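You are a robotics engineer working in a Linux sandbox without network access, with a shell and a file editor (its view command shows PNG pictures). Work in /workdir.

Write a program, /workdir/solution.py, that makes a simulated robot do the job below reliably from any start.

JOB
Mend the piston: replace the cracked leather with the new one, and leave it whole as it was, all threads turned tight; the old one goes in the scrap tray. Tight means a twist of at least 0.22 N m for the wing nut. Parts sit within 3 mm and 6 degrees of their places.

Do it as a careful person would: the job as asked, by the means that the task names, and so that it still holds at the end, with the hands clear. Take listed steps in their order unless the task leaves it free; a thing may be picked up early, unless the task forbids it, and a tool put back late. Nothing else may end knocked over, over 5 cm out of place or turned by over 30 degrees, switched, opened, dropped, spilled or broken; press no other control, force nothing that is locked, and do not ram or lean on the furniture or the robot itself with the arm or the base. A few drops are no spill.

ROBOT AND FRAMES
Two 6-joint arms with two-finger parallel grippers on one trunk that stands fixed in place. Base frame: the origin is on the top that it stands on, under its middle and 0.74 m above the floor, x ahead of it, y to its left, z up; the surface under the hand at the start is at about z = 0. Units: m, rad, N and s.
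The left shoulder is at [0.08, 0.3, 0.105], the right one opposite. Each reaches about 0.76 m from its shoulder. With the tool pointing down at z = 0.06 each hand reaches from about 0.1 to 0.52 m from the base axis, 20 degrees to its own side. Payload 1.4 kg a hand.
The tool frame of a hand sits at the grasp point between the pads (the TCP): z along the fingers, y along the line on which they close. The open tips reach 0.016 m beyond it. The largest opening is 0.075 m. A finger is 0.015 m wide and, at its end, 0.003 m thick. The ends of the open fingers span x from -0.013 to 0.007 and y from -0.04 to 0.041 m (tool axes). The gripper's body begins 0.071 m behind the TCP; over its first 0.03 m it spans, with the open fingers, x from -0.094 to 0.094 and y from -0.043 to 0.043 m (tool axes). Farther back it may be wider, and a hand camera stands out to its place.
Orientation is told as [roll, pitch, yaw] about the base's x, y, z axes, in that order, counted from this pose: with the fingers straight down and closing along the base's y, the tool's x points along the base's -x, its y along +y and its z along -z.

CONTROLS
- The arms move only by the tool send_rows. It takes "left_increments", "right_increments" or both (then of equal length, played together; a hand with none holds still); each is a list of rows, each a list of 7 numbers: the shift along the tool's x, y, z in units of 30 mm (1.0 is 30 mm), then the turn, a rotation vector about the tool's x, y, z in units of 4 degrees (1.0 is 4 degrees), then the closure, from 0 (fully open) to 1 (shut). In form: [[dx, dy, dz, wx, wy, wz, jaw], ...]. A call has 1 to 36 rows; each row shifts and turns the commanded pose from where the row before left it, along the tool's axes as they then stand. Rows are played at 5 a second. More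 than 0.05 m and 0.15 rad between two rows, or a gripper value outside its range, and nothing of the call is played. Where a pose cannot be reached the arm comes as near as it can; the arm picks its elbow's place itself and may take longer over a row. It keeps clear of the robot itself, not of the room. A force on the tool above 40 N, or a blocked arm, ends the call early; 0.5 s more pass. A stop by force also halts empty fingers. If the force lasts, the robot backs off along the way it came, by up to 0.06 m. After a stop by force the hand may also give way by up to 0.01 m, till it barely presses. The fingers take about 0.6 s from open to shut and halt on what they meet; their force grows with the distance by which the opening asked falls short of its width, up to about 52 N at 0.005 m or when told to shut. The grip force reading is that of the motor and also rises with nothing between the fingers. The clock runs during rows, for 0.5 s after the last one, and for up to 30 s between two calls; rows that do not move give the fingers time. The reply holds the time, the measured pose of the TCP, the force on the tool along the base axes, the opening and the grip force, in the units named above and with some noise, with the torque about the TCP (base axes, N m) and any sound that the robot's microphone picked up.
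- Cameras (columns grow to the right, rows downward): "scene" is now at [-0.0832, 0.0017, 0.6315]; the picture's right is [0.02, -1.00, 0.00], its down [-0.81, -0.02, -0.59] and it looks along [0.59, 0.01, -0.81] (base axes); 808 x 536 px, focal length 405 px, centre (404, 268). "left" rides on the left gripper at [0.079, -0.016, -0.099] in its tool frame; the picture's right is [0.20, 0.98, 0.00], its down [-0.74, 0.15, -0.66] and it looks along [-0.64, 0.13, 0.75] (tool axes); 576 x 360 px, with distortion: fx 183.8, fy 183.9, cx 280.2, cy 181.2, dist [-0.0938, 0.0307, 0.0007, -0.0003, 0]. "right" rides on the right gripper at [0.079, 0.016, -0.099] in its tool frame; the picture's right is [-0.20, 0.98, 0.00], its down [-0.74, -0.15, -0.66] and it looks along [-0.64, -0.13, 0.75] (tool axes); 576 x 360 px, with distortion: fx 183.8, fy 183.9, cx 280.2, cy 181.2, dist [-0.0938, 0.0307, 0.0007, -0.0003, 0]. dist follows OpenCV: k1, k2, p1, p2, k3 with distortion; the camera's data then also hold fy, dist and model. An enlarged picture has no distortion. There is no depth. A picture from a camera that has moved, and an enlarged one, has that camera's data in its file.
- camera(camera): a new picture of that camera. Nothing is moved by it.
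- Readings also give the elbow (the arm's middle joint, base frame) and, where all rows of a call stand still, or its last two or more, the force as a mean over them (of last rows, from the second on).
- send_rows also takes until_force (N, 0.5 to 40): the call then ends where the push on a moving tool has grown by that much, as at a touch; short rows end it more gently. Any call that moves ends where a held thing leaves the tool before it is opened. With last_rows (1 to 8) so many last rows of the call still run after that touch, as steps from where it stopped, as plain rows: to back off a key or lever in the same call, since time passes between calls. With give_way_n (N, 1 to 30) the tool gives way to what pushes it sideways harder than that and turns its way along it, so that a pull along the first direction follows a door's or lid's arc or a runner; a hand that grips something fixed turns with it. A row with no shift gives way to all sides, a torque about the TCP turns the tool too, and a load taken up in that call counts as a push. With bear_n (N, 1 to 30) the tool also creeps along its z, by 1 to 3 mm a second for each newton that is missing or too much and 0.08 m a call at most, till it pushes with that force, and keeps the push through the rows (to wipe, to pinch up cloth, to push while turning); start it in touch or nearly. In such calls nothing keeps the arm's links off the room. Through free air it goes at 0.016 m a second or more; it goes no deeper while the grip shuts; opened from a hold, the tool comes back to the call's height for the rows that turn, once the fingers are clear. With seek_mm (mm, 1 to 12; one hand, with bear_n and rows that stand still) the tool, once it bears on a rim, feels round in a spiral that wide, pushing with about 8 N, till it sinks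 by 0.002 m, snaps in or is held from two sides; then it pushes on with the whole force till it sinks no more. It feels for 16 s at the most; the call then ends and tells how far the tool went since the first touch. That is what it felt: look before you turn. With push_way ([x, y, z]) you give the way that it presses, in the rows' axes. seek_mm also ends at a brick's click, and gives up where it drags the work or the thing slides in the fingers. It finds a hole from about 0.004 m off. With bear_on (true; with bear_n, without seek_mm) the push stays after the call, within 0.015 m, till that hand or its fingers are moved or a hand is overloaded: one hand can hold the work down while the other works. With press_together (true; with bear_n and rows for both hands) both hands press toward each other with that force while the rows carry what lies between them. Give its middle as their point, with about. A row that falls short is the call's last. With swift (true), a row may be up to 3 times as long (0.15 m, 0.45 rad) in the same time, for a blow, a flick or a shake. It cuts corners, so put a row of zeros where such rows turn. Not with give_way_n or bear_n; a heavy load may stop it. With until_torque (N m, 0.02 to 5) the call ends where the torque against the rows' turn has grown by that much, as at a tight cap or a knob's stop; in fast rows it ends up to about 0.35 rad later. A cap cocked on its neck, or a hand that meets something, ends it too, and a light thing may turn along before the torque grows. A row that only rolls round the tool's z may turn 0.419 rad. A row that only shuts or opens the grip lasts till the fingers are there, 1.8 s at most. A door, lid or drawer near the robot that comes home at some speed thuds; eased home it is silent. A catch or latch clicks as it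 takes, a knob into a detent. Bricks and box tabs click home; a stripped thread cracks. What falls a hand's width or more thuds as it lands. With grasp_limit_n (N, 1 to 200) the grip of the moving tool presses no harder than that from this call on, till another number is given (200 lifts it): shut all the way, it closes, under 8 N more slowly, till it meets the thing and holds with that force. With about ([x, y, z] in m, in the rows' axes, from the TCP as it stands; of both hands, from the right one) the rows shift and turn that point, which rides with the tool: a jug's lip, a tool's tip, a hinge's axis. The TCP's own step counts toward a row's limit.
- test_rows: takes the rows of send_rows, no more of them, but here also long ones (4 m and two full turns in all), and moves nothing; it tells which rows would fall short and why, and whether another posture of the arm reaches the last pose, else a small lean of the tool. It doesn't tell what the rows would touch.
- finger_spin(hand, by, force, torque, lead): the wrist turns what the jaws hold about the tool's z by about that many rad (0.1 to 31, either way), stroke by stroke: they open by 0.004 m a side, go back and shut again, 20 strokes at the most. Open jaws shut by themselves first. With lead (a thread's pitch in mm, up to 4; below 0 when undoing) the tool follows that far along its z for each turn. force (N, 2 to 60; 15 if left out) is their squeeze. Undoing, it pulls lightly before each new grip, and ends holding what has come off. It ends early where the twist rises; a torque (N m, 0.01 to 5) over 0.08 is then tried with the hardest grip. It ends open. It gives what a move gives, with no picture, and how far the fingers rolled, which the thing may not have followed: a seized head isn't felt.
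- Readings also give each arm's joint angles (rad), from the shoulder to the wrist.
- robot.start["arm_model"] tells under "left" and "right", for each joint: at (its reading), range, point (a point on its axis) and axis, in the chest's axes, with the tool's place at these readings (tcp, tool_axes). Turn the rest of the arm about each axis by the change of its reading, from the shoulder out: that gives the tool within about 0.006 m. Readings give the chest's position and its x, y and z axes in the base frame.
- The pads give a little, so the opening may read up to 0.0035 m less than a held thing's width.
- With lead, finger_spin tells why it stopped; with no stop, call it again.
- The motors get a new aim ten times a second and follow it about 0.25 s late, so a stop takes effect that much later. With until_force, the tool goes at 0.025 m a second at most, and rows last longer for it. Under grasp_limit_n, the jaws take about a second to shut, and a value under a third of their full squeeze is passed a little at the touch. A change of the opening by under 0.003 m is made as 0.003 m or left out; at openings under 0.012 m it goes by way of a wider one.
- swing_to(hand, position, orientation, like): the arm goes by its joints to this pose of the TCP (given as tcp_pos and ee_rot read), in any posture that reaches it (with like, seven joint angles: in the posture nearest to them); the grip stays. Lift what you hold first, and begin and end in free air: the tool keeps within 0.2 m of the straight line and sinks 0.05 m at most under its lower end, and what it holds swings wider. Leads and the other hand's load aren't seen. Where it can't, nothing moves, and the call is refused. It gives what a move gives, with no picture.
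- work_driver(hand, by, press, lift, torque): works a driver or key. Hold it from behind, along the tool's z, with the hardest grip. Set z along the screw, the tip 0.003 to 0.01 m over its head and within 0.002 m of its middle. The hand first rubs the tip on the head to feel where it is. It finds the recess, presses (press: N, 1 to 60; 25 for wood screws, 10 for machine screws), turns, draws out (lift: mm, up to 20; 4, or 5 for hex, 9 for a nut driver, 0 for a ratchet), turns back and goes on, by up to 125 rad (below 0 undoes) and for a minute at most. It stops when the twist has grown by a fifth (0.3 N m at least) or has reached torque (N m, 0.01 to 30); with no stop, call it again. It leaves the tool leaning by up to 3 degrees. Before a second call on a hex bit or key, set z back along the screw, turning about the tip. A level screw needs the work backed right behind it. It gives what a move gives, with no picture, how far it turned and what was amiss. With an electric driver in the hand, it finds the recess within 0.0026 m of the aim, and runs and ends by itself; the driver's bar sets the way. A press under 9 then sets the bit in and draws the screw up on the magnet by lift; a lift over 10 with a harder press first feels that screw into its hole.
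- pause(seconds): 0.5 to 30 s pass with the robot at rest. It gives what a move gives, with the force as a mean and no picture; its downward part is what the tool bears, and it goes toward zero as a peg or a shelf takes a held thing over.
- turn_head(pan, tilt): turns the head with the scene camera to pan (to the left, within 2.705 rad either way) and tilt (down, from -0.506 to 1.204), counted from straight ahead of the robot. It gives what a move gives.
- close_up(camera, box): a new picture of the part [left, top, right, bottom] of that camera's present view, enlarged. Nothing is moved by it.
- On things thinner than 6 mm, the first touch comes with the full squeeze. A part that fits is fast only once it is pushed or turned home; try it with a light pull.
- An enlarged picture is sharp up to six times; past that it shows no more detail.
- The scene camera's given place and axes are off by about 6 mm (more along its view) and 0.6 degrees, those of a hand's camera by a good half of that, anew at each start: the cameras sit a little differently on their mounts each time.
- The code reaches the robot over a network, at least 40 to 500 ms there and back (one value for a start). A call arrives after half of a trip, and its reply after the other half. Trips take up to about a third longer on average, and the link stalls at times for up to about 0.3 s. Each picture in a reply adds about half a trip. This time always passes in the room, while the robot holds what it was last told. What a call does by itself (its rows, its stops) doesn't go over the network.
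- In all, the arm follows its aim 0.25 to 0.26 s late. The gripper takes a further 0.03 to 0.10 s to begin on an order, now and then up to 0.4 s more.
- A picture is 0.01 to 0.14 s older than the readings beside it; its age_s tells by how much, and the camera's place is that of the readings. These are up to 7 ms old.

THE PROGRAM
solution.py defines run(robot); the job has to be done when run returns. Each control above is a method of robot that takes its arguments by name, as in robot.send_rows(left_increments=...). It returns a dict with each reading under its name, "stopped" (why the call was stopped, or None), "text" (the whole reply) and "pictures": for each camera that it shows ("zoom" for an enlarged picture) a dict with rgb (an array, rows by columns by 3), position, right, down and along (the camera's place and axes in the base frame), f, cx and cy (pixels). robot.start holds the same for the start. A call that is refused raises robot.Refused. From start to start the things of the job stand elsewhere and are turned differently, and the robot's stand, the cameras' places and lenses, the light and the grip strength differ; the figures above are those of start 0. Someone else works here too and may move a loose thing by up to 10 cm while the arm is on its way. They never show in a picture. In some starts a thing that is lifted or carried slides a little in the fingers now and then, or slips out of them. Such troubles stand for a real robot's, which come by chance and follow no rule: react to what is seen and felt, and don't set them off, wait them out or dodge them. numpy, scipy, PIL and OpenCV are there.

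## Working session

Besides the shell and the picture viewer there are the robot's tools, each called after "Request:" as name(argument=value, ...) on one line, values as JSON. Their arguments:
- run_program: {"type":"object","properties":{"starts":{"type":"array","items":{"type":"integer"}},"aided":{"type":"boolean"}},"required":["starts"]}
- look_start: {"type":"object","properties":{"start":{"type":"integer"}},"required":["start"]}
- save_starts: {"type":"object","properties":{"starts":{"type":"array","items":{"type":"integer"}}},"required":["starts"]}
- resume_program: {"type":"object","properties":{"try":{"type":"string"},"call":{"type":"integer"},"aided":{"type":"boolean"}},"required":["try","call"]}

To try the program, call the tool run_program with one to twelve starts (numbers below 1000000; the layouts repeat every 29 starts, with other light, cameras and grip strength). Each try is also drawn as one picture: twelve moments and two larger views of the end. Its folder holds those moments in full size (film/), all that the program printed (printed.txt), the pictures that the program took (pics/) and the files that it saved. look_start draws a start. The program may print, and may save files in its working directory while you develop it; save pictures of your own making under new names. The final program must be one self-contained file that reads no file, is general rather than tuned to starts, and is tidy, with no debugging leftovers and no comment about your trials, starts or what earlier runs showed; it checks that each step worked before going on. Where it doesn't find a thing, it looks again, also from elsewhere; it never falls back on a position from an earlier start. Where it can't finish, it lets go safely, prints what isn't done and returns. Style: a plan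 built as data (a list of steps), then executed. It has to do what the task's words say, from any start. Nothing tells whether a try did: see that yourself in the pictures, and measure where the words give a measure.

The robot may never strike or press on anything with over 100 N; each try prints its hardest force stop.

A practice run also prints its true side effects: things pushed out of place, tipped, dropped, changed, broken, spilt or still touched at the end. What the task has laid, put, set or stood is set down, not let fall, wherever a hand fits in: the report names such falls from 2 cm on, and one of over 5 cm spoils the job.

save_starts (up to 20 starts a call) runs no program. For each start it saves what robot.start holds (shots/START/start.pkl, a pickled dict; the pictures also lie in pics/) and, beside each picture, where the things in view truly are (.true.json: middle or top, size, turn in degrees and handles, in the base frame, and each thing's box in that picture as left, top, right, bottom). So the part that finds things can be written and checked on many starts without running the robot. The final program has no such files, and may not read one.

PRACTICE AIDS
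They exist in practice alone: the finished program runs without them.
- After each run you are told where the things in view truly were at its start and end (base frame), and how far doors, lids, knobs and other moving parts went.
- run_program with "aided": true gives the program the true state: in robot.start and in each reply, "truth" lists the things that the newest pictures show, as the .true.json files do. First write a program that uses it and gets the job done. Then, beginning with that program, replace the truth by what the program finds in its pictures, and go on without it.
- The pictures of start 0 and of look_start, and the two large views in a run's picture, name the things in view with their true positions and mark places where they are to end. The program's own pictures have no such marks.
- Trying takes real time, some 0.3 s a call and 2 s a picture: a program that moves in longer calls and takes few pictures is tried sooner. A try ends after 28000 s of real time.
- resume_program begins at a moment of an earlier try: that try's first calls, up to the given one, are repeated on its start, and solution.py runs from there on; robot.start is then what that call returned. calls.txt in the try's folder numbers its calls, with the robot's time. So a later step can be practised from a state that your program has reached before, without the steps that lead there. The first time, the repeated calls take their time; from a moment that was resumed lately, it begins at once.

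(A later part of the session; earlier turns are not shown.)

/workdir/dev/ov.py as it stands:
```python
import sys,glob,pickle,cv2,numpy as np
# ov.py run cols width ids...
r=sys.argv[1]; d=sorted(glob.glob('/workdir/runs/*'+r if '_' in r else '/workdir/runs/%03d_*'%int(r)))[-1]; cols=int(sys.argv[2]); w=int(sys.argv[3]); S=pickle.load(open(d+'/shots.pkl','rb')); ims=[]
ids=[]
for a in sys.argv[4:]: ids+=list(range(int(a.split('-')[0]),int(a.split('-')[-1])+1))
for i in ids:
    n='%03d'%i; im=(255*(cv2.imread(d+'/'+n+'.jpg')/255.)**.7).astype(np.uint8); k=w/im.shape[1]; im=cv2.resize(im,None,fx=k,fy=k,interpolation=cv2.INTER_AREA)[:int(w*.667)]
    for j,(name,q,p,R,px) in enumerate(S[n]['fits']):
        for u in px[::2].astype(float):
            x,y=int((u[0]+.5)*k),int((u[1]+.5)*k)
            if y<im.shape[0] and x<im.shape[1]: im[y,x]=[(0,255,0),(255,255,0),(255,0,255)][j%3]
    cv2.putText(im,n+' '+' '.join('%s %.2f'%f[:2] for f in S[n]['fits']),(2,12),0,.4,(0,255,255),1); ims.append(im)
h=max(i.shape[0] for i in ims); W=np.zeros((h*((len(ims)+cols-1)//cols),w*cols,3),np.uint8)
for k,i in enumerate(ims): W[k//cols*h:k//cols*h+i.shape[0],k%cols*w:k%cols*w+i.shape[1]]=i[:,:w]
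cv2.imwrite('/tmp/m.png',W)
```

Request:
run_program(starts=[31,36,34,38])

```text
start 31: the program ran to its end; ended at 747 s after 383 calls; force stops 0; side effects: none; picture: runs/025_start31/film.png
truly, at the start (base frame, m): new leather middle [0.162, 0.165, 0.008], turned -50.0 degrees; brass valve seat middle [0.29, 0.15, 0.084], turned -90.0 degrees; red valve disc middle [0.29, 0.15, 0.104], turned -90.0 degrees; iron valve weight middle [0.29, 0.15, 0.119], turned -90.0 degrees; steel collar middle [0.29, 0.15, 0.136], turned -90.0 degrees; wing nut middle [0.29, 0.15, 0.154], turned -90.0 degrees; cracked leather middle [0.29, 0.15, 0.073], turned -90.0 degrees; scrap top [0.37, -0.1, 0.004], turned -90.0 degrees; piston leaflet middle [0.575, 0.19, 0.133], turned -98.0 degrees; scrap tray middle [0.37, -0.1, 0.012], turned -90.0 degrees; seedling pot middle [0.65, -0.44, 0.043], turned 0.0 degrees
truly, at the end (base frame, m): new leather middle [0.162, 0.165, 0.008], turned -50.0 degrees; brass valve seat middle [0.24, 0.403, 0.015], turned -27.0 degrees; red valve disc middle [0.244, 0.005, 0.005], turned -161.0 degrees; iron valve weight middle [0.38, 0.265, 0.011], turned -80.0 degrees; steel collar middle [0.164, 0.046, 0.006], turned -124.0 degrees; wing nut middle [0.282, 0.304, 0.012], turned 175.0 degrees; cracked leather middle [0.155, -0.092, 0.008], turned -15.0 degrees; scrap top [0.37, -0.099, 0.004], turned -90.0 degrees; scrap tray middle [0.37, -0.099, 0.012], turned -90.0 degrees; piston leaflet middle [0.575, 0.19, 0.133], turned -98.0 degrees; seedling pot middle [0.65, -0.44, 0.043], turned 0.0 degrees
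While trying to set the valve disc aside: the fingers did not close on the part.
While trying to set the valve disc aside: stopped in row 17 (left hand): the held thing left the tool; the commanded pose is now the measured one.
While trying to put the cracked leather in the scrap tray: the cracked leather is not where it was expected.
While trying to put the cracked leather in the scrap tray: the scrap tray is not where it was expected.
While trying to put the cracked leather in the scrap tray: the scrap tray is not where it was expected.
While trying to put the cracked leather in the scrap tray: the scrap tray is not where it was expected.
While trying to put the cracked leather in the scrap tray: the scrap tray is not where it was expected.
While trying to put the cracked leather in the scrap tray: the scrap tray is not where it was expected.
Not done: put the cracked leather in the scrap tray; fit the new leather; fit the valve seat; fit the valve disc; fit the valve weight; fit the collar; start the wing nut on its thread; turn the wing nut tight; take the hands clear.

start 36: the program ran to its end; ended at 930 s after 413 calls; force stops 0; side effects: none; picture: runs/025_start36/film.png
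truly, at the start (base frame, m): new leather middle [0.19, 0.122, 0.008], turned 153.0 degrees; brass valve seat middle [0.29, 0.15, 0.084], turned -90.0 degrees; red valve disc middle [0.29, 0.15, 0.104], turned -90.0 degrees; iron valve weight middle [0.29, 0.15, 0.119], turned -90.0 degrees; steel collar middle [0.29, 0.15, 0.136], turned -90.0 degrees; wing nut middle [0.29, 0.15, 0.154], turned -90.0 degrees; cracked leather middle [0.29, 0.15, 0.073], turned -90.0 degrees; scrap top [0.298, -0.054, 0.004], turned -7.0 degrees; piston leaflet middle [0.539, 0.209, 0.133], turned -89.0 degrees; scrap tray middle [0.298, -0.054, 0.012], turned -7.0 degrees; seedling pot middle [0.65, -0.44, 0.043], turned 0.0 degrees
truly, at the end (base frame, m): new leather middle [0.19, 0.122, 0.008], turned 153.0 degrees; brass valve seat middle [0.285, 0.477, 0.015], turned -16.0 degrees; red valve disc middle [0.166, 0.466, 0.005], turned 20.0 degrees; iron valve weight middle [0.339, 0.379, 0.011], turned -40.0 degrees; steel collar middle [0.238, 0.393, 0.006], turned -28.0 degrees; wing nut middle [0.276, 0.301, 0.012], turned 179.0 degrees; cracked leather middle [0.3, -0.049, 0.012], turned 118.0 degrees; scrap top [0.298, -0.054, 0.004], turned -7.0 degrees; piston leaflet middle [0.539, 0.209, 0.133], turned -89.0 degrees; scrap tray middle [0.298, -0.054, 0.012], turned -7.0 degrees; seedling pot middle [0.65, -0.44, 0.043], turned 0.0 degrees
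While trying to put the cracked leather in the scrap tray: the cracked leather is not where it was expected.
While trying to put the cracked leather in the scrap tray: the cracked leather is out of reach.
While trying to put the cracked leather in the scrap tray: the cracked leather is out of reach.
While trying to put the cracked leather in the scrap tray: the cracked leather is out of reach.
While trying to put the cracked leather in the scrap tray: the cracked leather is out of reach.
While trying to put the cracked leather in the scrap tray: the cracked leather is out of reach.
Not done: put the cracked leather in the scrap tray; fit the new leather; fit the valve seat; fit the valve disc; fit the valve weight; fit the collar; start the wing nut on its thread; turn the wing nut tight; take the hands clear.

start 34: the program ran to its end; ended at 1035 s after 511 calls; force stops 0; side effects: none; picture: runs/025_start34/film.png
truly, at the start (base frame, m): new leather middle [0.255, 0.073, 0.008], turned 143.0 degrees; brass valve seat middle [0.29, -0.05, 0.084], turned -90.0 degrees; red valve disc middle [0.29, -0.05, 0.104], turned -90.0 degrees; iron valve weight middle [0.29, -0.05, 0.119], turned -90.0 degrees; steel collar middle [0.29, -0.05, 0.136], turned -90.0 degrees; wing nut middle [0.29, -0.05, 0.154], turned -90.0 degrees; cracked leather middle [0.29, -0.05, 0.073], turned -90.0 degrees; scrap top [0.25, -0.314, 0.004], turned -135.0 degrees; scrap tray middle [0.25, -0.314, 0.012], turned -135.0 degrees; piston leaflet middle [0.559, -0.028, 0.133], turned -84.0 degrees; seedling pot middle [0.65, -0.64, 0.043], turned 0.0 degrees
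truly, at the end (base frame, m): 
While trying to fit the valve disc: the valve disc did not go onto the rod.
While trying to fit the valve disc: the valve disc did not go onto the rod.
While trying to fit the valve disc: the valve disc did not go onto the rod.
While trying to fit the valve disc: the valve disc is stuck on the rod.
While trying to fit the valve disc: the valve disc did not go onto the rod.
While trying to fit the valve disc: the valve disc did not go onto the rod.
Not done: fit the valve disc; fit the valve weight; fit the collar; start the wing nut on its thread; turn the wing nut tight; take the hands clear.

start 38: the program ran to its end; ended at 655 s after 361 calls; force stops 0; side effects: none; picture: runs/025_start38/film.png
truly, at the start (base frame, m): new leather middle [0.353, 0.078, 0.008], turned 41.0 degrees; brass valve seat middle [0.29, 0.15, 0.084], turned -90.0 degrees; red valve disc middle [0.29, 0.15, 0.104], turned -90.0 degrees; iron valve weight middle [0.29, 0.15, 0.119], turned -90.0 degrees; steel collar middle [0.29, 0.15, 0.136], turned -90.0 degrees; wing nut middle [0.29, 0.15, 0.154], turned -90.0 degrees; cracked leather middle [0.29, 0.15, 0.073], turned -90.0 degrees; scrap top [0.37, -0.1, 0.004], turned -90.0 degrees; piston leaflet middle [0.57, 0.152, 0.133], turned -91.0 degrees; scrap tray middle [0.37, -0.1, 0.012], turned -90.0 degrees; seedling pot middle [0.65, -0.44, 0.043], turned 0.0 degrees
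truly, at the end (base frame, m): 
While trying to set the valve seat aside: stopped in row 28 (left hand): the held thing left the tool; the commanded pose is now the measured one.
While trying to put the cracked leather in the scrap tray: the cracked leather is not where it was expected.
While trying to put the cracked leather in the scrap tray: the cracked leather is not seen in the hand.
While trying to put the cracked leather in the scrap tray: the cracked leather is not where it was expected.
While trying to put the cracked leather in the scrap tray: the cracked leather is not seen in the hand.
While trying to put the cracked leather in the scrap tray: the cracked leather is not where it was expected.
While trying to put the cracked leather in the scrap tray: the cracked leather is not seen in the hand.
Not done: put the cracked leather in the scrap tray; fit the new leather; fit the valve seat; fit the valve disc; fit the valve weight; fit the collar; start the wing nut on its thread; turn the wing nut tight; take the hands clear.
```

```bash
cd /workdir/runs; tail -qn1 025_*/log.txt; cd 025_start31; grep -n "set_aside valve disc" log.txt | head -1; awk '/set_aside steel|set_aside collar/{p=1} p' log.txt | cut -c1-140 | head -150
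```

```text
 END t=747/969 pictures 143
 END t=1035/1204 pictures 167
 END t=930/992 pictures 168
 END t=655/722 pictures 112
228: > set_aside valve disc t=375/439
 > set_aside collar t=303/356
  > lift_off collar t=303/356
   > go left P[288 152 198] t=306/357
      mv l 16 P[288 152 198] err [0.8 3.  1.9] 0.3 F [0.7 0.3 0. ] Tz 0.00 gap 48.0 sl 0.04
     see 033 rod6 0.82 at [286.  145.3 156. ] d [-3.  -3.1 -1.9] ax [ 0.6 -0.5]
     mv l 5 P[284 147 156] err [-0.3  1.8  1.4] 0.4 F [ 2.7 -0.7  1.2] Tz -0.02 gap 48.0 sl 0.29
     see 034 rod6 0.84 at [287.5 147.2 155.8] d [ 1.5  1.9 -0. ] ax [ 0.1 -0.2]
     mv l 1 P[285 149 150] err [ 0.3  0.4 -0.7] 0.3 F [0.4 0.  1.8] Tz 0.02 gap 48.0 sl 0.45
     see 035 rod6 0.84 at [288.3 148.  155.5] d [ 0.7  0.8 -0.3] ax [-0. -0.]
     shut gap 19.7 32.6
     mv l 11 P[285 149 197] err [ 0.6  3.1 -0.1] 0.5 F [-2.7  0.5 -2.5] Tz 0.03 gap 19.7 sl 0.28
     see 036 collar 0.85 at [286.1 149.  182.4] d [-0.6 -0.9  0.4] ax [-0.  -0.1]
  > park left left t=320/377
   > free_spot left left t=320/377
   < free_spot ([160.  40.   0.],-1.203)
   > go left P[160  42  49] t=320/377
      mv l 18 P[160  42  49] err [-0.3  3.5  1.1] 0.2 F [-0.1 -1.2  1.2] Tz 0.01 gap 19.7 sl 0.25
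     see 037 collar 0.84 at [160.5  42.5  35.9] d [ 1.3  0.4 -0.2] ax [0.  0.1]
   > set_down left [160.  40.   0.] -1.203 t=325/383
      mv l 4 P[160  43  33] err [-0.6  3.4  0.5] 0.2 F [0.3 0.  0.8] Tz -0.04 gap 19.7 sl 0.79
      mv l 1 P[160  43  30] err [0.1 1.6 1.7] 0.4 F [1.3 0.4 0.7] Tz -0.04 gap 19.7 sl 0.78
      mv l 1 P[160  43  27] err [-2.2  2.6  1.1] 0.6 F [-0.4  1.8  0.9] Tz 0.00 gap 19.7 sl 0.77
      mv l 2 P[160  43  24] err [-1.2  3.  -0.1] 0.3 F [ 0.4 -0.1  0.9] Tz -0.04 gap 19.7 sl 0.76
      mv l 1 P[160  43  21] err [-1.5  3.2  1.1] 0.5 F [-0.2  0.1  1.4] Tz 0.05 gap 19.7 sl 0.75
      mv l 2 P[160  43  18] err [-2.2  2.9  1.8] 0.5 F [ 0.4 -0.2  4.4] Tz -0.04 gap 19.7 sl 0.75
      mv l 2 P[160  43  15] err [-1.5  3.3  4.7] 0.3 F [0.  0.7 7. ] Tz -0.04 gap 19.7 sl 0.74
      mv l 1 P[158  47  19] err [-0.6  0.6  1.2] 0.2 F [ 0.5 -0.9 -0.4] Tz -0.04 gap 19.7 sl 0.74
      mv l 4 P[158  47  57] err [0.2 2.7 3.1] 0.4 F [-0.5 -0.6 -0.9] Tz 0.02 gap 47.7 sl 0.77
      see 038 collar 0.93 at [156.2  44.    5.2] d [-0.7 -1.5 -0.8] ax [-0.2  3.3]
 > set_aside valve weight t=338/397
  > lift_off valve weight t=338/397
   > go left P[287 151 196] t=339/398
      mv l 19 P[287 151 196] err [-0.8  2.9  1.3] 0.3 F [ 1.3 -1.5  0.9] Tz 0.04 gap 54.7 sl 0.17
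     see 039 rod5 0.81 at [287.1 146.8 155.8] d [-1.2 -1.3  0.2] ax [-0.1  0.1]
     mv l 6 P[284 148 145] err [-1.   2.7  2. ] 0.3 F [ 1.9 -0.7  0.7] Tz 0.00 gap 54.7 sl 0.29
     see 040 rod5 0.82 at [288.  147.6 155.8] d [0.9 0.9 0. ] ax [ 0.  -0.1]
     mv l 1 P[285 149 139] err [-1.3  2.1  0.2] 0.2 F [-0.3  0.7  1.5] Tz -0.02 gap 54.7 sl 0.49
     see 041 rod5 0.82 at [288.3 148.  155.4] d [ 0.4  0.4 -0.4] ax [ 0.1 -0. ]
     mv l 1 P[285 149 138] err [-0.5  1.4  0.3] 0.1 F [-1.2  0.8 -2.7] Tz 0.04 gap 54.7 sl 0.49
     see 042 rod5 0.82 at [288.9 148.4 155.5] d [0.6 0.4 0.2] ax [-0.  0.]
     shut gap 26.9 32.0
     mv l 14 P[287 151 208] err [0.3 3.5 1.1] 0.4 F [-2.7  0.5 -3.3] Tz 0.01 gap 26.9 sl 0.24
     see 043 weight 0.75 at [287.3 150.5 180.7] d [-0.5 -0.3  0.4] ax [0.  0.1]
  > park left left t=356/418
   > free_spot left left t=356/418
   < free_spot ([380. 260.   0.],-0.3858)
   > go left P[378 262  63] t=356/418
      mv l 16 P[378 262  63] err [-1.5  1.9  0.1] 0.3 F [-0.1  0.3 -0.3] Tz -0.01 gap 26.9 sl 0.22
     see 044 weight 0.82 at [378.3 261.7  32.2] d [-0.1 -0.1 -2.9] ax [-0.2 -0.1]
   > set_down left [380. 260.   0.] -0.3858 t=361/424
      mv l 3 P[378 262  49] err [0.4 0.9 0.4] 0.3 F [0.2 0.2 0.4] Tz -0.05 gap 26.9 sl 0.82
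      mv l 1 P[378 262  46] err [0.1 1.2 0.9] 0.3 F [ 0.7 -0.2 -0.2] Tz -0.02 gap 26.9 sl 0.87
      mv l 1 P[378 262  43] err [0.4 1.2 0.6] 0.3 F [ 0.5 -0.5 -0.2] Tz -0.02 gap 26.9 sl 0.88
      mv l 1 P[378 262  40] err [0.3 1.9 0.3] 0.3 F [-0.8  0.1  0.6] Tz 0.00 gap 26.9 sl 0.90
      mv l 1 P[378 262  37] err [1.  1.6 0.5] 0.3 F [-0.2  0.6 -0.3] Tz -0.02 gap 26.9 sl 0.91
      mv l 1 P[378 262  34] err [0.7 1.8 2.2] 0.2 F [ 1.5 -0.4  0. ] Tz -0.01 gap 26.9 sl 0.92
      mv l 2 P[378 262  31] err [0.2 1.1 3.2] 0.3 F [-0.1  0.8  4.7] Tz -0.04 gap 26.9 sl 0.92
      mv l 2 P[378 262  28] err [0.3 1.  6. ] 0.3 F [-0.7  1.   7.6] Tz -0.08 gap 26.9 sl 0.93
      mv l 1 P[379 263  34] err [-0.9  1.3  0.6] 0.5 F [-0.7 -0.8 -0.7] Tz 0.01 gap 26.9 sl 0.92
      mv l 5 P[379 265  82] err [0.1 1.4 1.8] 0.0 F [-0.2  0.1 -1.1] Tz 0.02 gap 54.9 sl 0.76
      see 045 weight 0.84 at [378.7 259.9   2.8] d [ 0.2 -2.4 -0.9] ax [-0.1  2.4]
 > set_aside valve disc t=375/439
  > lift_off valve disc t=375/439
   > go left P[288 152 196] t=377/440
      mv l 15 P[288 152 196] err [1.1 1.7 2.9] 0.3 F [0.5 0.6 1. ] Tz -0.04 gap 67.9 sl 0.26
     see 046 rod4 0.80 at [286.5 145.  154.9] d [-2.4 -3.4 -0.8] ax [ 0.1 -0. ]
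     mv l 8 P[283 145 124] err [0.5 2.5 3.9] 0.7 F [0.3 0.5 1.1] Tz -0.04 gap 67.9 sl 0.29
     see 047 rod4 0.84 at [289.2 147.9 155. ] d [2.7 2.9 0.3] ax [ 0.2 -0.1]
     mv l 1 P[285 148 118] err [1.3 1.9 0.4] 0.2 F [-0.9 -1.   0.8] Tz 0.00 gap 67.9 sl 0.57
     see 048 rod4 0.83 at [290.1 149.6 155.1] d [0.9 1.7 0.2] ax [-0.   0.1]
     shut gap 46.5 26.2
 !!! While trying to set the valve disc aside: the fingers did not close on the part.
 > recover t=388/452
    mv l 10 P[291 154 193] err [1.5 2.2 0.8] 0.4 F [-2.6  0.2 -1. ] Tz 0.03 gap 67.5 sl 0.26
 > set_aside valve disc t=392/456
  > lift_off valve disc t=392/456
   > go left P[289 153 196] t=393/457
      mv l 3 P[289 153 196] err [1.6 2.3 1.2] 0.2 F [ 0.3 -1.  -0.6] Tz -0.02 gap 67.5 sl 0.26
     see 049 rod4 0.83 at [286.3 145.4 155.5] d [-3.8 -4.2  0.1] ax [-0.4  0. ]
     mv l 8 P[283 146 124] err [1.5 2.5 3.1] 0.4 F [2.  0.  0.5] Tz -0.01 gap 67.5 sl 0.29
     see 050 rod4 0.84 at [288.8 148.2 155.2] d [ 2.4  2.8 -0.1] ax [ 0.2 -0.1]
     mv l 1 P[285 148 118] err [-0.3  0.9  1.4] 0.2 F [ 0.5 -0.7  0.9] Tz -0.01 gap 67.5 sl 0.57
     see 051 rod4 0.82 at [289.6 149.2 155. ] d [ 0.9  1.1 -0.1] ax [ 0.2 -0.1]
     mv l 1 P[286 150 118] err [ 1.3  2.8 -0. ] 0.6 F [-0.8 -0.8  0.2] Tz 0.01 gap 67.5 sl 0.57
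     see 052 rod4 0.83 at [290.2 149.3 154.9] d [ 0.6  0.1 -0.1] ax [0. 0.]
     shut gap 40.5 30.5
     mv l 16 P[285 149 196] err [0.7 3.2 0.7] 0.6 F [-1.8  1.  -1.3] Tz 0.03 gap 40.5 sl 0.27
     see 053 disc 0.59 at [291.5 146.4 179.1] d [ 4.   1.3 -2.3] ax [-0.3  0.7]
  > park left left t=407/475
   > free_spot left left t=407/475
   < free_spot ([240.   0.   0.],-1.03)
   > go left P[236   7  53] t=407/475
       TEXT stopped in row 17 (left hand): the held thing left the tool; the commanded pose is now the measured one
 !!! While trying to set the valve disc aside: stopped in row 17 (left hand): the held thing left the tool; the commanded pose is now the me
 > recover t=412/480
    mv l 2 P[236  10  63] err [-0.2  1.1 -0.3] 0.2 F [ 0.2  0.1 -1.7] Tz 0.01 gap 68.2 sl 0.82
 > set_aside valve disc t=415/482
  > pick_up left valve disc . t=415/482
   > find valve disc t=415/482
    > go left P[189  87 140] t=415/482
       mv l 8 P[189  87 140] err [-0.2  0.3 -2.3] 0.2 F [ 0.   0.4 -1.4] Tz -0.01 gap 68.2 sl 0.28
      see 055 disc 0.76 at [240.    4.    1.9] d [-1.7  1.3  2. ] ax [2.4 1.3]
      see 056 disc 0.35 at [313.9 143.3   9.7] d [-8.6 -0.5 11.1] ax [0.5 1.9]
      see 057 disc 0.32 at [261.1 146.2   1.5] d [-5.  -3.2  5.7] ax [ 0.5 -0.1]
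   < find P[240   4   2]
   > go left P[243   8  63] t=419/487
      mv l 9 P[243   8  63] err [-0.1  0.6  1.3] 0.3 F [-0.6  0.1 -0.1] Tz 0.06 gap 68.2 sl 0.29
     see 058 disc 0.75 at [243.6   5.2   3.6] d [3.5 1.1 1.9] ax [-0.1  0.2]
   > go left P[242   7  33] t=423/490
      mv l 13 P[242   7  33] err [-0.2  0.6  0.3] 0.1 F [ 0.5  0.  -0.4] Tz -0.02 gap 68.2 sl 0.77
     see 059 disc 0.70 at [245.    6.1   3.1] d [ 1.4  1.  -0.4] ax [ 0.8 -1.2]
     mv l 3 P[243   7  19] err [ 0.5  0.7 -0.4] 0.2 F [-0.3  0.4  2.6] Tz 0.02 gap 68.2 sl 0.81
     see 060 disc 0.62 at [246.6   7.2   2.8] d [ 1.6  1.  -0.2] ax [0.  0.3]
     shut gap 40.6 30.7
     mv l 7 P[244   6  53] err [-0.3  1.1 -1.6] 0.4 F [-0.1 -0.4 -1.4] Tz -0.02 gap 40.6 sl 0.70
     see 061 disc 0.62 at [248.5   4.4  34.7] d [ 3.2 -3.2 -1.3] ax [-0.8  1.4]
  > park left left t=433/500
   > free_spot left left t=433/500
   < free_spot ([240.   0.   0.],-1.03)
   > go left P[237   5  52] t=433/500
      mv l 10 P[237   5  52] err [ 0.4  1.8 -1.2] 0.6 F [ 0.6  1.  -1.3] Tz 0.04 gap 40.6 sl 0.70
     see 062 disc 0.61 at [241.8  -0.   33. ] d [ 2.3  0.2 -0.7] ax [-0.4 -0.6]
   > set_down left [240.   0.   0.] -1.03 t=437/505
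      mv l 4 P[236   7  36] err [-0.5  1.4 -1.2] 0.5 F [0.  0.  1.3] Tz 0.03 gap 40.6 sl 0.84
      mv l 1 P[236   7  33] err [-3.   0.9 -3. ] 0.6 F [-0.6  1.6 -1. ] Tz 0.03 gap 40.6 sl 0.90
      mv l 1 P[236   7  30] err [ 1.1  0.6 -1. ] 0.3 F [-1.3  1.3 -0.3] Tz -0.04 gap 40.6 sl 0.91
      mv l 1 P[236   7  27] err [-2.3 -0.1 -1.6] 0.2 F [0.5 0.8 1.4] Tz -0.01 gap 40.6 sl 0.92
      mv l 1 P[236   7  24] err [-0.2  0.7 -2. ] 0.2 F [-0.2 -0.2  0.5] Tz 0.04 gap 40.6 sl 0.94
      mv l 1 P[236   7  21] err [ 0.2 -1.8 -0.2] 0.4 F [ 0.4  0.1 -0.1] Tz -0.09 gap 40.6 sl 0.95
      mv l 1 P[236   7  18] err [ 1.1 -1.1  1.7] 0.3 F [ 0.5 -1.1  4.3] Tz 0.00 gap 40.6 sl 0.96
      mv l 1 P[237   6  19] err [ 0.1 -0.1  0.4] 0.1 F [-0.3 -1.1  1.8] Tz -0.01 gap 40.6 sl 0.96
      mv l 4 P[241   8  55] err [ 0.8  1.6 -1. ] 0.2 F [-0.6  0.2 -0.6] Tz 0.01 gap 67.7 sl 0.82
      see 063 disc 0.73 at [237.3   0.4   3.6] d [-3.4 -2.5  1.4] ax [2.  3.6]
 > strip t=449/520
  > lift_off valve seat in the cracked leather t=449/520
   > go left P[289 153 196] t=451/521
      mv l 16 P[289 153 196] err [ 1.4 -0.7 -0.9] 0.2 F [ 0.1 -0.3  0.3] Tz 0.02 gap 71.6 sl 0.26
     see 064 rod3 0.85 at [286.6 146.8 155.8] d [-3.6 -2.5  0.7] ax [-0.4  0.3]
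     mv l 9 P[283 147 111] err [ 0.7  0.5 -0.6] 0.2 F [ 2.9 -0.6  1. ] Tz -0.02 gap 71.6 sl 0.30
     see 065 rod3 0.85 at [288.9 148.9 155.3] d [ 2.3  2.1 -0.3] ax [-0.  -0.1]
     mv l 1 P[285 149 104] err [ 0.   0.2 -1.7] 0.4 F [ 0.5 -1.2  0.4] Tz 0.03 gap 71.6 sl 0.63
     see 066 rod3 0.83 at [290.  150.3 155.2] d [ 1.1  1.4 -0.1] ax [0.1 0.1]
     mv l 1 P[286 150 104] err [-0.7  1.2 -1.1] 0.3 F [-0.8 -0.4 -0.6] Tz 0.00 gap 71.6 sl 0.63
     see 067 rod3 0.84 at [289.9 150.4 155.5] d [-0.1  0.1  0.4] ax [-0.2 -0.1]
     shut gap 46.7 53.6
     mv l 24 P[286 151 215] err [0.3 0.2 0. ] 0.4 F [-2.2  1.4 -4. ] Tz -0.01 gap 46.7 sl 0.23
     see 068 pair 0.71 at [287.9 146.3 182.6] d [-0.8 -0.   0.3] ax [0.4 0.5]
     see 068 seat 0.70 at [288.6 146.2 185.3] d [-0.2  0.1  0.1] ax [0.2 0.5]
  > meeting t=469/546
  < meeting (P[280 -40 180],0,-0)
```

```bash
cd /workdir/runs/025_start31; awk '/< meeting/{p=1} p' log.txt | grep -v "mv . [12] " | cut -c1-130 | head -75; cd /workdir/dev; python3 ov.py 025_start31 4 400 48 53 60-62 68-82
```

```text
  < meeting (P[280 -40 180],0,-0)
  > go left P[276  -7 179] t=469/546
     mv l 28 P[276  -7 179] err [-0.8  1.3  4.5] 1.3 F [0.2 0.2 0.2] Tz 0.02 gap 46.7 sl 0.13
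    see 069 pair 0.72 at [278.2 -39.8 182.7] d [-1.   2.1 -1.1] ax [ 0.  -0.1]
    see 069 seat 0.70 at [278.7 -37.  182.6] d [-0.5  2.1 -1.3] ax [-0.2 -0. ]
  > go right P[ 274 -112  184] t=478/564
     mv r 24 P[ 274 -112  184] err [-0.   1.9 -0.4] 0.4 F [-0.7 -0.2  0.6] Tz -0.06 gap 75.0 sl 0.19
    see 070 pair 0.59 at [281.5 -41.6 188.1] d [ 3.3 -5.4 -1.9] ax [-2.2 -2.1]
    mv r 9 P[278 -66 188] err [-2.   2.2 -3. ] 0.5 F [-1.9 -1.3  0.5] Tz 0.05 gap 75.0 sl 0.15
    see 071 pair 0.57 at [280.4 -40.3 189.5] d [-1.  -1.4  1.3] ax [ 0.2 -0.4]
    mv r 5 P[276 -43 190] err [-1.6  3.4 -1.5] 0.2 F [-0.3 -0.9 -1.5] Tz 0.02 gap 75.0 sl 0.20
    see 072 pair 0.51 at [279.5 -40.1 190.1] d [-0.9 -0.5  0.3] ax [ 0.2 -0.3]
    shut gap 53.0 0.4
    mv r 5 P[276 -49 190] err [-3.   3.2 -2.2] 0.7 F [-0.9  0.9  0.8] Tz 0.01 gap 53.0 sl 0.21
    mv r 5 P[276 -55 190] err [-3.7  1.2 -0.5] 0.4 F [ 1.5  0.5 -2. ] Tz 0.06 gap 52.9 sl 0.20
    mv r 15 P[277 -83 189] err [-3.3  1.7 -2.6] 0.3 F [1.5 0.6 0.1] Tz -0.05 gap 52.9 sl 0.17
    see 073 pair 0.55 at [278.3 -39.6 181.8] d [0.  0.9 0.1] ax [-0.1  0.1]
    see 073 seat 0.84 at [278.2 -36.6 181.8] d [-0.   0.8  0.1] ax [-0.   0.1]
    mv r 4 P[ 278 -113  188] err [-2.4  1.4 -3.2] 1.0 F [-1.3  0.6  1. ] Tz -0.02 gap 52.9 sl 0.15
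 > set_aside valve seat t=503/604
  > park left left t=503/604
   > free_spot left left t=503/604
   < free_spot ([240. 400.   0.],0.5073)
   > go right P[ 250 -389  160] t=503/604
      mv r 26 P[ 250 -389  160] err [-0.2  1.4 -3.9] 0.5 F [ 0.8  0.  -0.4] Tz -0.03 gap 52.9 sl 0.14
   > go left P[238 397  66] t=509/611
      mv l 39 P[238 397  66] err [ 2.4 -0.2 -0.6] 0.5 F [ 1.1  1.3 -0.8] Tz -0.02 gap 46.7 sl 0.09
     see 074 seat 0.88 at [243.3 398.4  35.4] d [ 0.  -1.6  1. ] ax [-0.1 -0.1]
   > set_down left [240. 400.   0.] 0.5073 t=519/622
      mv l 4 P[237 399  48] err [ 1.2  1.7 -0.5] 0.3 F [ 0.4  0.  -1.5] Tz -0.01 gap 46.7 sl 0.62
      mv l 6 P[241 400  90] err [ 0.5 -0.7  0.5] 0.2 F [-0.8  0.2 -1. ] Tz 0.00 gap 71.8 sl 0.59
      see 075 seat 0.92 at [243.4 397.8   3.6] d [-1.1 -3.4 -1. ] ax [1.4 2.3]
 > scrap t=532/634
  > go left P[250 389 160] t=532/634
     mv l 6 P[250 389 160] err [ 0.1 -1.2 -2.7] 0.1 F [-1.2 -0.7 -1. ] Tz 0.02 gap 71.8 sl 0.37
  > go right P[ 364 -106  107] t=534/635
     mv r 18 P[ 364 -106  107] err [-4.4  0.6  1. ] 0.3 F [-1.1 -1.6 -0.3] Tz 0.02 gap 52.9 sl 0.29
    see 076 tray 0.72 at [375.5 -91.8   7.4] d [14.9 -1.3  6.9] ax [-0.6  1.2]
  > go right P[367 -92  69] t=539/639
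     mv r 5 P[367 -92  69] err [-3.3  2.1  1.5] 0.2 F [ 1.  -0.4  1. ] Tz 0.04 gap 52.9 sl 0.56
    see 077 tray 0.72 at [372.4 -90.5   7.5] d [0.9 3.3 0.2] ax [0. 1.]
  > set_down right [372.4 -90.5  11.5] -0.2021 0.064 t=542/641
     mv r 5 P[364 -91  46] err [-2.1  0.8 -2. ] 0.3 F [0.1 0.  0.8] Tz 0.02 gap 52.9 sl 0.71
     mv r 4 P[362 -91  67] err [-3.1  0.7 -0.1] 0.3 F [ 1.2  0.1 -0.2] Tz 0.02 gap 63.8 sl 0.71
     see 078 old 0.07 at [ 359.8 -100.4   40.6] d [  7.8 -12.4 -15. ] ax [-1.2 -2. ]
 !!! While trying to put the cracked leather in the scrap tray: the cracked leather is not where it was expected.
 > recover t=557/651
 > scrap t=557/651
  > pick_up right cracked leather . t=557/651
   > find cracked leather t=557/651
    > go right P[ 295 -140  140] t=557/651
       mv r 11 P[ 295 -140  140] err [-2.1  0.6 -3.3] 0.5 F [-1.2 -0.8 -0.5] Tz 0.00 gap 63.8 sl 0.28
      see 080 old 0.48 at [257.6  39.3 -22.3] d [ 0.  -3.4  3. ] ax [2.5 0.3]
    > go right P[ 250 -389  160] t=560/657
       mv r 15 P[ 250 -389  160] err [-2.6  1.7 -1.6] 0.8 F [0.2 0.4 0.4] Tz -0.04 gap 63.8 sl 0.28
      see 083 old 0.54 at [ 341.3 -335.3   37. ] d [-4.9 -4.  -7.4] ax [-0.3 -0.5]
      see 087 old 0.41 at [316.3 152.3  34.8] d [-0.6  0.2 -1. ] ax [0.1 0. ]
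      see 088 old 0.36 at [274.6  -1.  -47.3] d [  7.9  -0.1 -15.5] ax [-3.7  0.5]
      see 090 old 0.82 at [ 357.3 -347.9   -1.9] d [-0.5  0.4  0.7] ax [-0.   0.1]
      see 091 old 0.53 at [ 342.5 -336.3   35.4] d [-16.  -14.7 -24.6] ax [-1.6 -0.3]
      see 092 old 0.55 at [ 341.6 -335.6   36.5] d [-15.8  -9.9 -18.9] ax [ 1.5 -1.6]
   < find P[ 356 -347    0]
   > go right P[ 352 -346   67] t=575/678
      mv r 10 P[ 352 -346   67] err [-1.1  0.6  1.1] 0.3 F [ 0.  -0.6  0.6] Tz -0.02 gap 74.8 sl 0.28
     see 093 old 0.73 at [ 359.  -344.4    5.2] d [3.1 2.4 5.1] ax [-1.4  1.8]
   > go right P[ 354 -343   40] t=578/680
      mv r 4 P[ 354 -343   40] err [-1.7  1.7  1.9] 0.4 F [ 1.1 -0.8 -0.1] Tz 0.01 gap 74.8 sl 0.77
     see 094 old 0.65 at [ 358.  -342.6    6.1] d [-0.9  1.8  1. ] ax [0. 0.]
     mv r 4 P[ 353 -341   23] err [-2.9  2.8 -2.7] 0.4 F [ 0.1 -0.6  5.2] Tz 0.09 gap 74.8 sl 0.72
     see 095 old 0.61 at [ 357.  -341.6    5.9] d [-1.   1.  -0.2] ax [ 0.1 -0. ]
     see 096 old 0.61 at [ 357.  -342.4    6.6] d [-0.1 -0.8  0.7] ax [-0.   0.1]
     see 097 old 0.61 at [ 357.5 -342.2    6.8] d [0.5 0.2 0.2] ax [-0.1 -0.1]
     shut gap 51.9 0.1
     mv r 7 P[ 352 -339   60] err [-1.1  1.1 -0.5] 0.3 F [ 0.4 -0.5 -1.5] Tz 0.01 gap 51.9 sl 0.73
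     see 098 old 0.60 at [ 358.  -340.7   40.4] d [ 1.5  0.7 -0.9] ax [-0.2 -0.5]
```

View /tmp/m.png

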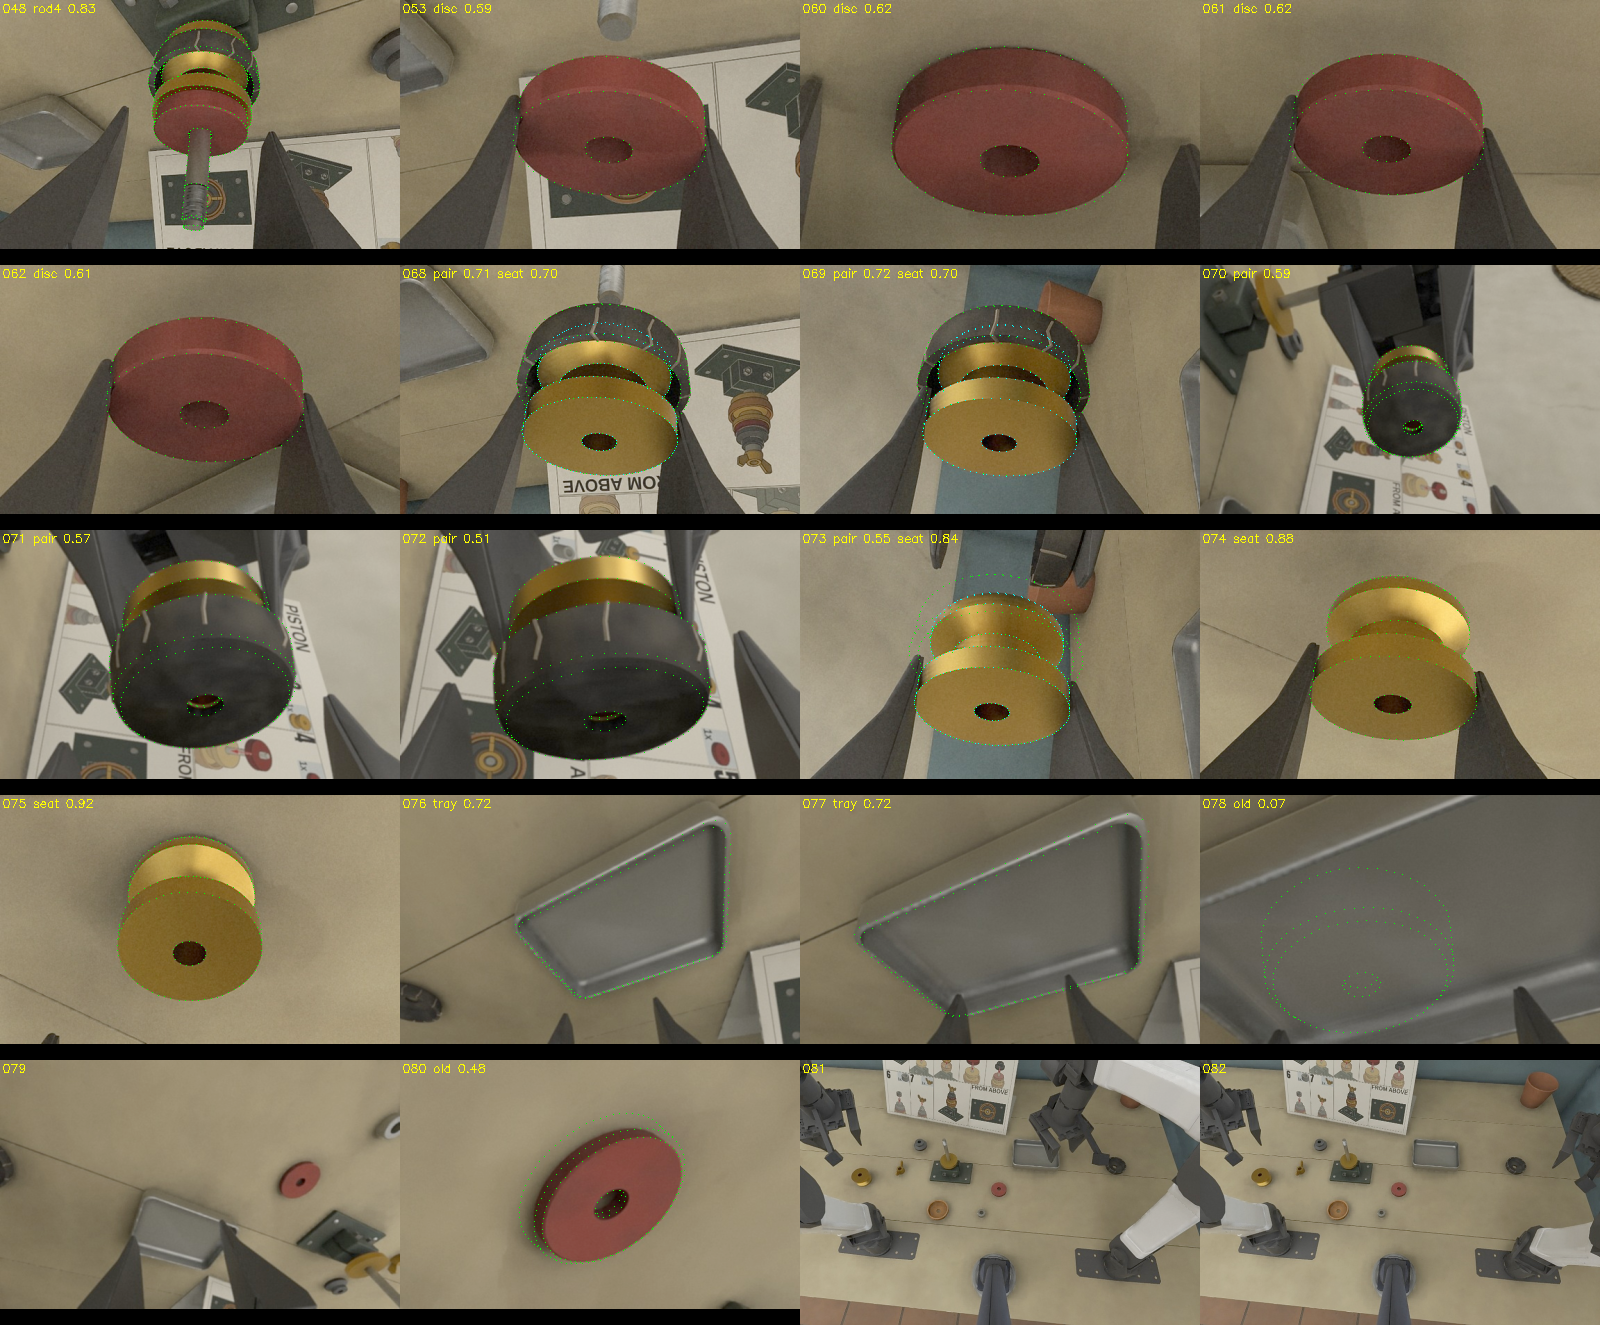

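```bash
cd /workdir/runs; for s in 36 34 38; do echo == $s; awk '/< meeting/{p=1} p' 025_start$s/log.txt | grep -v "mv " | grep -v "> go" | cut -c1-110 | head -42; done
```

```text
== 36
  < meeting (P[240   0 220],0,-0)
    see 060 pair 0.77 at [240.9  -0.9 223.9] d [-1.4  3.3 -1.3] ax [0.1 0. ]
    see 060 seat 0.68 at [241.2   2.  223.9] d [-1.1  3.4 -1.5] ax [0. 0.]
    see 061 pair 0.61 at [221.9  -0.1 223.4] d [-19.1   0.1   0.9] ax [-1.9 -0.9]
    see 062 pair 0.60 at [224.1   0.9 229.1] d [ 2.4 -5.6  1. ] ax [-0.4 -1.4]
    see 063 pair 0.55 at [225.7   1.  229. ] d [1.6 0.1 0. ] ax [ 0.2 -0.5]
    shut gap 53.2 0.0
    see 064 pair 0.53 at [240.9  -0.8 222.4] d [-0.1  1.5  0.1] ax [-0.1 -0. ]
    see 064 seat 0.88 at [240.4   2.4 222.4] d [-0.5  1.4  0.3] ax [ 0.1 -0. ]
 > set_aside valve seat t=530/600
  > park left left t=530/600
   > free_spot left left t=530/600
   < free_spot ([280. 480.   0.],0.6862)
     see 065 seat 0.91 at [283.1 482.   41.3] d [ 0.  -2.3  0.6] ax [-0.1  0.1]
   > set_down left [280. 480.   0.] 0.6862 t=545/619
      see 066 seat 0.95 at [282.7 487.9   6.9] d [ 2.9  2.  -2.4] ax [-1.3 -1.4]
 > scrap t=563/637
    see 067 tray 0.62 at [297.2 -33.2   8.3] d [-1.6 19.5  7.3] ax [-1.6 -3. ]
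    see 068 tray 0.53 at [296.5 -37.4   7.8] d [ 0.2 -4.3 -0.3] ax [ 0.9 -1.4]
  > set_down right [296.5 -37.4  11.8] 1.106 0.064 t=575/650
     see 069 old 0.41 at [298.3 -34.4  28.8] d [-5.  -0.2 -3.7] ax [-2.   0.5]
 !!! While trying to put the cracked leather in the scrap tray: the cracked leather is not where it was expect
 > recover t=593/668
 > scrap t=593/668
  > pick_up right cracked leather . t=593/668
   > find cracked leather t=593/668
      see 071 old 0.48 at [291.7 -25.6  29.6] d [ 0.5  0.1 -0.1] ax [-0.8 -2.3]
      see 072 old 0.48 at [291.7 -25.6  29.7] d [ 0.4  0.1 -0.2] ax [-0.5 -2. ]
      see 073 old 0.35 at [289.9 -26.5  13.3] d [0.2 0.2 0.1] ax [ 0.8 -2.4]
      see 075 old 0.47 at [296.4 -47.3  19.6] d [-3.7 -0.4 -5.8] ax [-2.2 -0.4]
      see 077 old 0.46 at [297.4 -47.4  18.1] d [-2.8 -0.3 -4.5] ax [-2.1 -0. ]
      see 079 old 0.46 at [296.8 -47.3  19. ] d [-1.6 -0.3 -2.5] ax [-1.1 -0. ]
      see 080 old 0.39 at [295.4 -47.6   0.5] d [-0.3 -0.4  0.4] ax [0.4 0.7]
      see 082 old 0.46 at [296.8 -47.4  19.1] d [-1.7 -0.2 -2.6] ax [-1.1 -0.6]
      see 083 old 0.41 at [308.6 158.4  32.7] d [-3.7  1.3 -5.3] ax [-0.9 -0. ]
      see 084 old 0.38 at [295.2 -47.6   0.9] d [-0.6 -0.4  0.7] ax [0.4 0.7]
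      see 086 old 0.47 at [297.1 -47.2  18.6] d [ -5.8  -1.7 -25.1] ax [-3.   0.5]
      see 087 old 0.38 at [296.2 -48.   -0.4] d [-5.1  3.6 19.8] ax [1.4 1.7]
      see 089 old 0.47 at [296.6 -47.3  19.4] d [-1.7 -0.2 -2.5] ax [-1.6 -0.3]
      see 090 old 0.50 at [283.8 -45.5  21.8] d [-2.9  0.4  5.3] ax [-0.5 -0.1]
      see 091 old 0.26 at [275.7 151.3 -10.2] d [-12.   -4.    0.2] ax [ 2.9 -0.4]
      see 097 old 0.42 at [309.8 158.8  31. ] d [-1.6  0.6 -2.4] ax [-0.1 -0. ]
== 34
  < meeting (P[360 -40 140],-0,0)
    see 061 pair 0.75 at [357.8 -39.9 145.7] d [-0.3  0.9 -1.6] ax [ 0.2 -0.1]
    see 061 seat 0.73 at [358.2 -42.8 145.7] d [ 0.2  0.8 -1.8] ax [ 0.1 -0.1]
    see 062 pair 0.60 at [344.2 -35.7 154.6] d [-13.4   9.1  -4.3] ax [-0.3  3.1]
    see 063 pair 0.59 at [344.  -35.7 154.6] d [-0.3  0.1  0.1] ax [-0.2  0.4]
    see 064 pair 0.57 at [343.8 -35.9 154. ] d [-0.2 -0.6  0.1] ax [-0.1  0.1]
    shut gap 55.2 15.8
     TEXT stopped in row 5 (left hand): the held thing left the tool; the commanded pose is now the measured o
    see 065 pair 0.59 at [356.9 -40.  141.8] d [-1.  -3.9  0.1] ax [0.  0.3]
    see 065 seat 0.89 at [356.8 -43.1 141.8] d [-1.1 -3.9  0.1] ax [0.1 0.3]
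 > set_aside valve seat t=525/606
  > park right right t=525/606
   > free_spot right right t=525/606
   < free_spot ([ 400. -500.    0.],-0.531)
     see 066 seat 0.92 at [ 398.3 -503.3   41.7] d [1.5 2.4 1.7] ax [-0.3 -0.4]
   > set_down right [ 400. -500.    0.] -0.531 t=543/629
      see 067 seat 0.88 at [ 394.9 -503.3    1.5] d [-1.2  1.  -0.9] ax [ 1.  -1.4]
 > scrap t=563/653
  > park left right t=563/653
   > free_spot left right t=563/653
   < free_spot ([ 160. -120.    0.],-1.075)
     see 068 old 0.33 at [ 163.9 -126.3   47. ] d [-8.4  1.2  0.8] ax [-1.2 -1.3]
   > set_down left [ 160. -120.    0.] -1.075 t=575/666
      see 069 old 0.51 at [ 161.8 -121.7   26.9] d [-4.1  1.5 -0.5] ax [-2.7 -2.8]
  > pick_up right cracked leather . t=586/678
     see 070 old 0.65 at [ 167.2 -116.    16.5] d [ 2.8  8.  10. ] ax [2.8 1.4]
     see 071 old 0.57 at [ 167.8 -116.2   16.7] d [-0.4  0.4 -0.2] ax [-0.  -0.9]
     see 072 old 0.52 at [ 168.8 -116.    16.2] d [-0.3  0.9  0.5] ax [-0.  -0.1]
     see 073 old 0.50 at [ 169.2 -116.1   16.1] d [-0.2  0.4  0. ] ax [-0.1  0.1]
     see 074 old 0.51 at [ 168.9 -115.9   16.4] d [ 0.3 -0.2 -0.3] ax [-0.  -0.1]
     shut gap 51.4 0.5
     see 075 old 0.53 at [ 163.4 -122.2   53.2] d [ 0.2 -0.8 -0.3] ax [-0.3  1. ]
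    see 076 tray 0.86 at [ 249.4 -314.9    1.3] d [-3.8 -1.4  0.4] ax [ 0.9 -1. ]
    see 077 tray 0.67 at [ 250.8 -315.4    1.5] d [ 0.9 -1.1  0.3] ax [0.1 0.8]
  > set_down right [ 250.8 -315.4    5.5] -0.863 0.064 t=622/712
     see 078 old 0.51 at [ 239.  -322.7   21.1] d [-3.  -0.3  1.1] ax [1.1 1.7]
    see 079 tray 0.80 at [ 253.4 -315.7    1.5] d [ 1.8 -1.9  0. ] ax [-0.1  0.1]
 > fit new leather t=642/734
  > pick_up right new leather . t=642/734
     see 080 new 0.85 at [251.9  69.9   1.6] d [-6.4 -7.6  1.5] ax [ 2.1 -0.2]
     see 081 new 0.68 at [254.1  68.9   1.7] d [ 2.2 -1.   0.2] ax [-0.  0.]
     see 082 new 0.64 at [254.9  68.7   1.4] d [ 0.8 -0.2 -0.3] ax [0.  0.1]
== 38
  < meeting (P[240   0 220],0,-0)
    see 059 pair 0.75 at [242.3  -4.7 224.7] d [-1.3  2.  -1.5] ax [0. 0.]
    see 059 seat 0.68 at [242.6  -1.8 224.7] d [-1.   2.  -1.6] ax [-0.1  0.1]
    see 060 pair 0.61 at [230.2  -8.9 235.1] d [-11.9 -10.6  -4.5] ax [-3.  -3.9]
    see 061 pair 0.59 at [231.3  -8.2 236.3] d [ 1.1 -1.1  0.7] ax [0.3 0.3]
    see 062 pair 0.57 at [231.5  -7.9 236.2] d [0.2 0.1 0.3] ax [0.  0.2]
    shut gap 52.9 0.9
    see 063 pair 0.52 at [242.5  -4.4 224.3] d [0.1 0.4 0.2] ax [-0.   0.2]
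    see 063 seat 0.86 at [242.4  -1.4 224.2] d [0.  0.4 0.3] ax [-0.   0.2]
 > set_aside valve seat t=449/533
  > park left left t=449/533
   > free_spot left left t=449/533
   < free_spot ([380. 340.   0.],0.124)
       TEXT heard: thud stopped in row 28 (left hand): the held thing left the tool; the commanded pose is now
 !!! While trying to set the valve seat aside: stopped in row 28 (left hand): the held thing left the tool; th
 > recover t=461/547
 > set_aside valve seat t=462/548
  > pick_up left valve seat . t=462/548
   > find valve seat t=462/548
      see 065 seat 0.90 at [425.3 351.5   2.6] d [ 0.2 -0.1  0.6] ax [-0.5  0.2]
   < find P[425 352   3]
     see 066 seat 0.83 at [425.3 353.5   2.1] d [ 0.1  2.  -0.5] ax [-0.2 -0.1]
     see 067 seat 0.93 at [425.1 353.1   2.5] d [-0.3 -0.4  0.4] ax [ 0.1 -0. ]
     see 068 seat 0.90 at [425.  353.1   2.5] d [-0.1 -0.1 -0. ] ax [-0. -0.]
     see 069 seat 0.89 at [425.1 352.4   2.6] d [ 0.1 -0.7  0.2] ax [-0.  0.]
     shut gap 46.8 48.9
     see 070 seat 0.88 at [427.4 353.7  39.6] d [ 0.   0.2 -0.2] ax [0.  0.1]
  > park left left t=479/566
   > free_spot left left t=479/566
   < free_spot ([380. 340.   0.],0.124)
     see 071 seat 0.89 at [382.9 340.3  35.6] d [ 0.  -0.1  0.1] ax [-0.  -0.1]
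   > set_down left [380. 340.   0.] 0.124 t=481/569
      see 072 seat 0.88 at [381.3 340.9   2.7] d [-0.4 -0.1 -0.2] ax [0.1 0.3]
 > scrap t=495/584
    see 073 tray 0.54 at [379.7 -88.  -17.5] d [ 13.8 -11.6 -18.1] ax [-2.4 -1.6]
    see 074 tray 0.54 at [380.7 -90.9 -14.6] d [-2.7 -1.3  3. ] ax [1.3 0.2]
  > set_down right [380.7 -90.9 -10.6] 0.3236 0.064 t=506/592
     see 075 old 0.09 at [382.  -99.9  23.6] d [  3.7 -10.6   0.2] ax [ 3.1 -0.9]
 !!! While trying to put the cracked leather in the scrap tray: the cracked leather is not where it was expect
 > recover t=515/599
 > scrap t=515/599
  > pick_up right cracked leather . t=515/599
```

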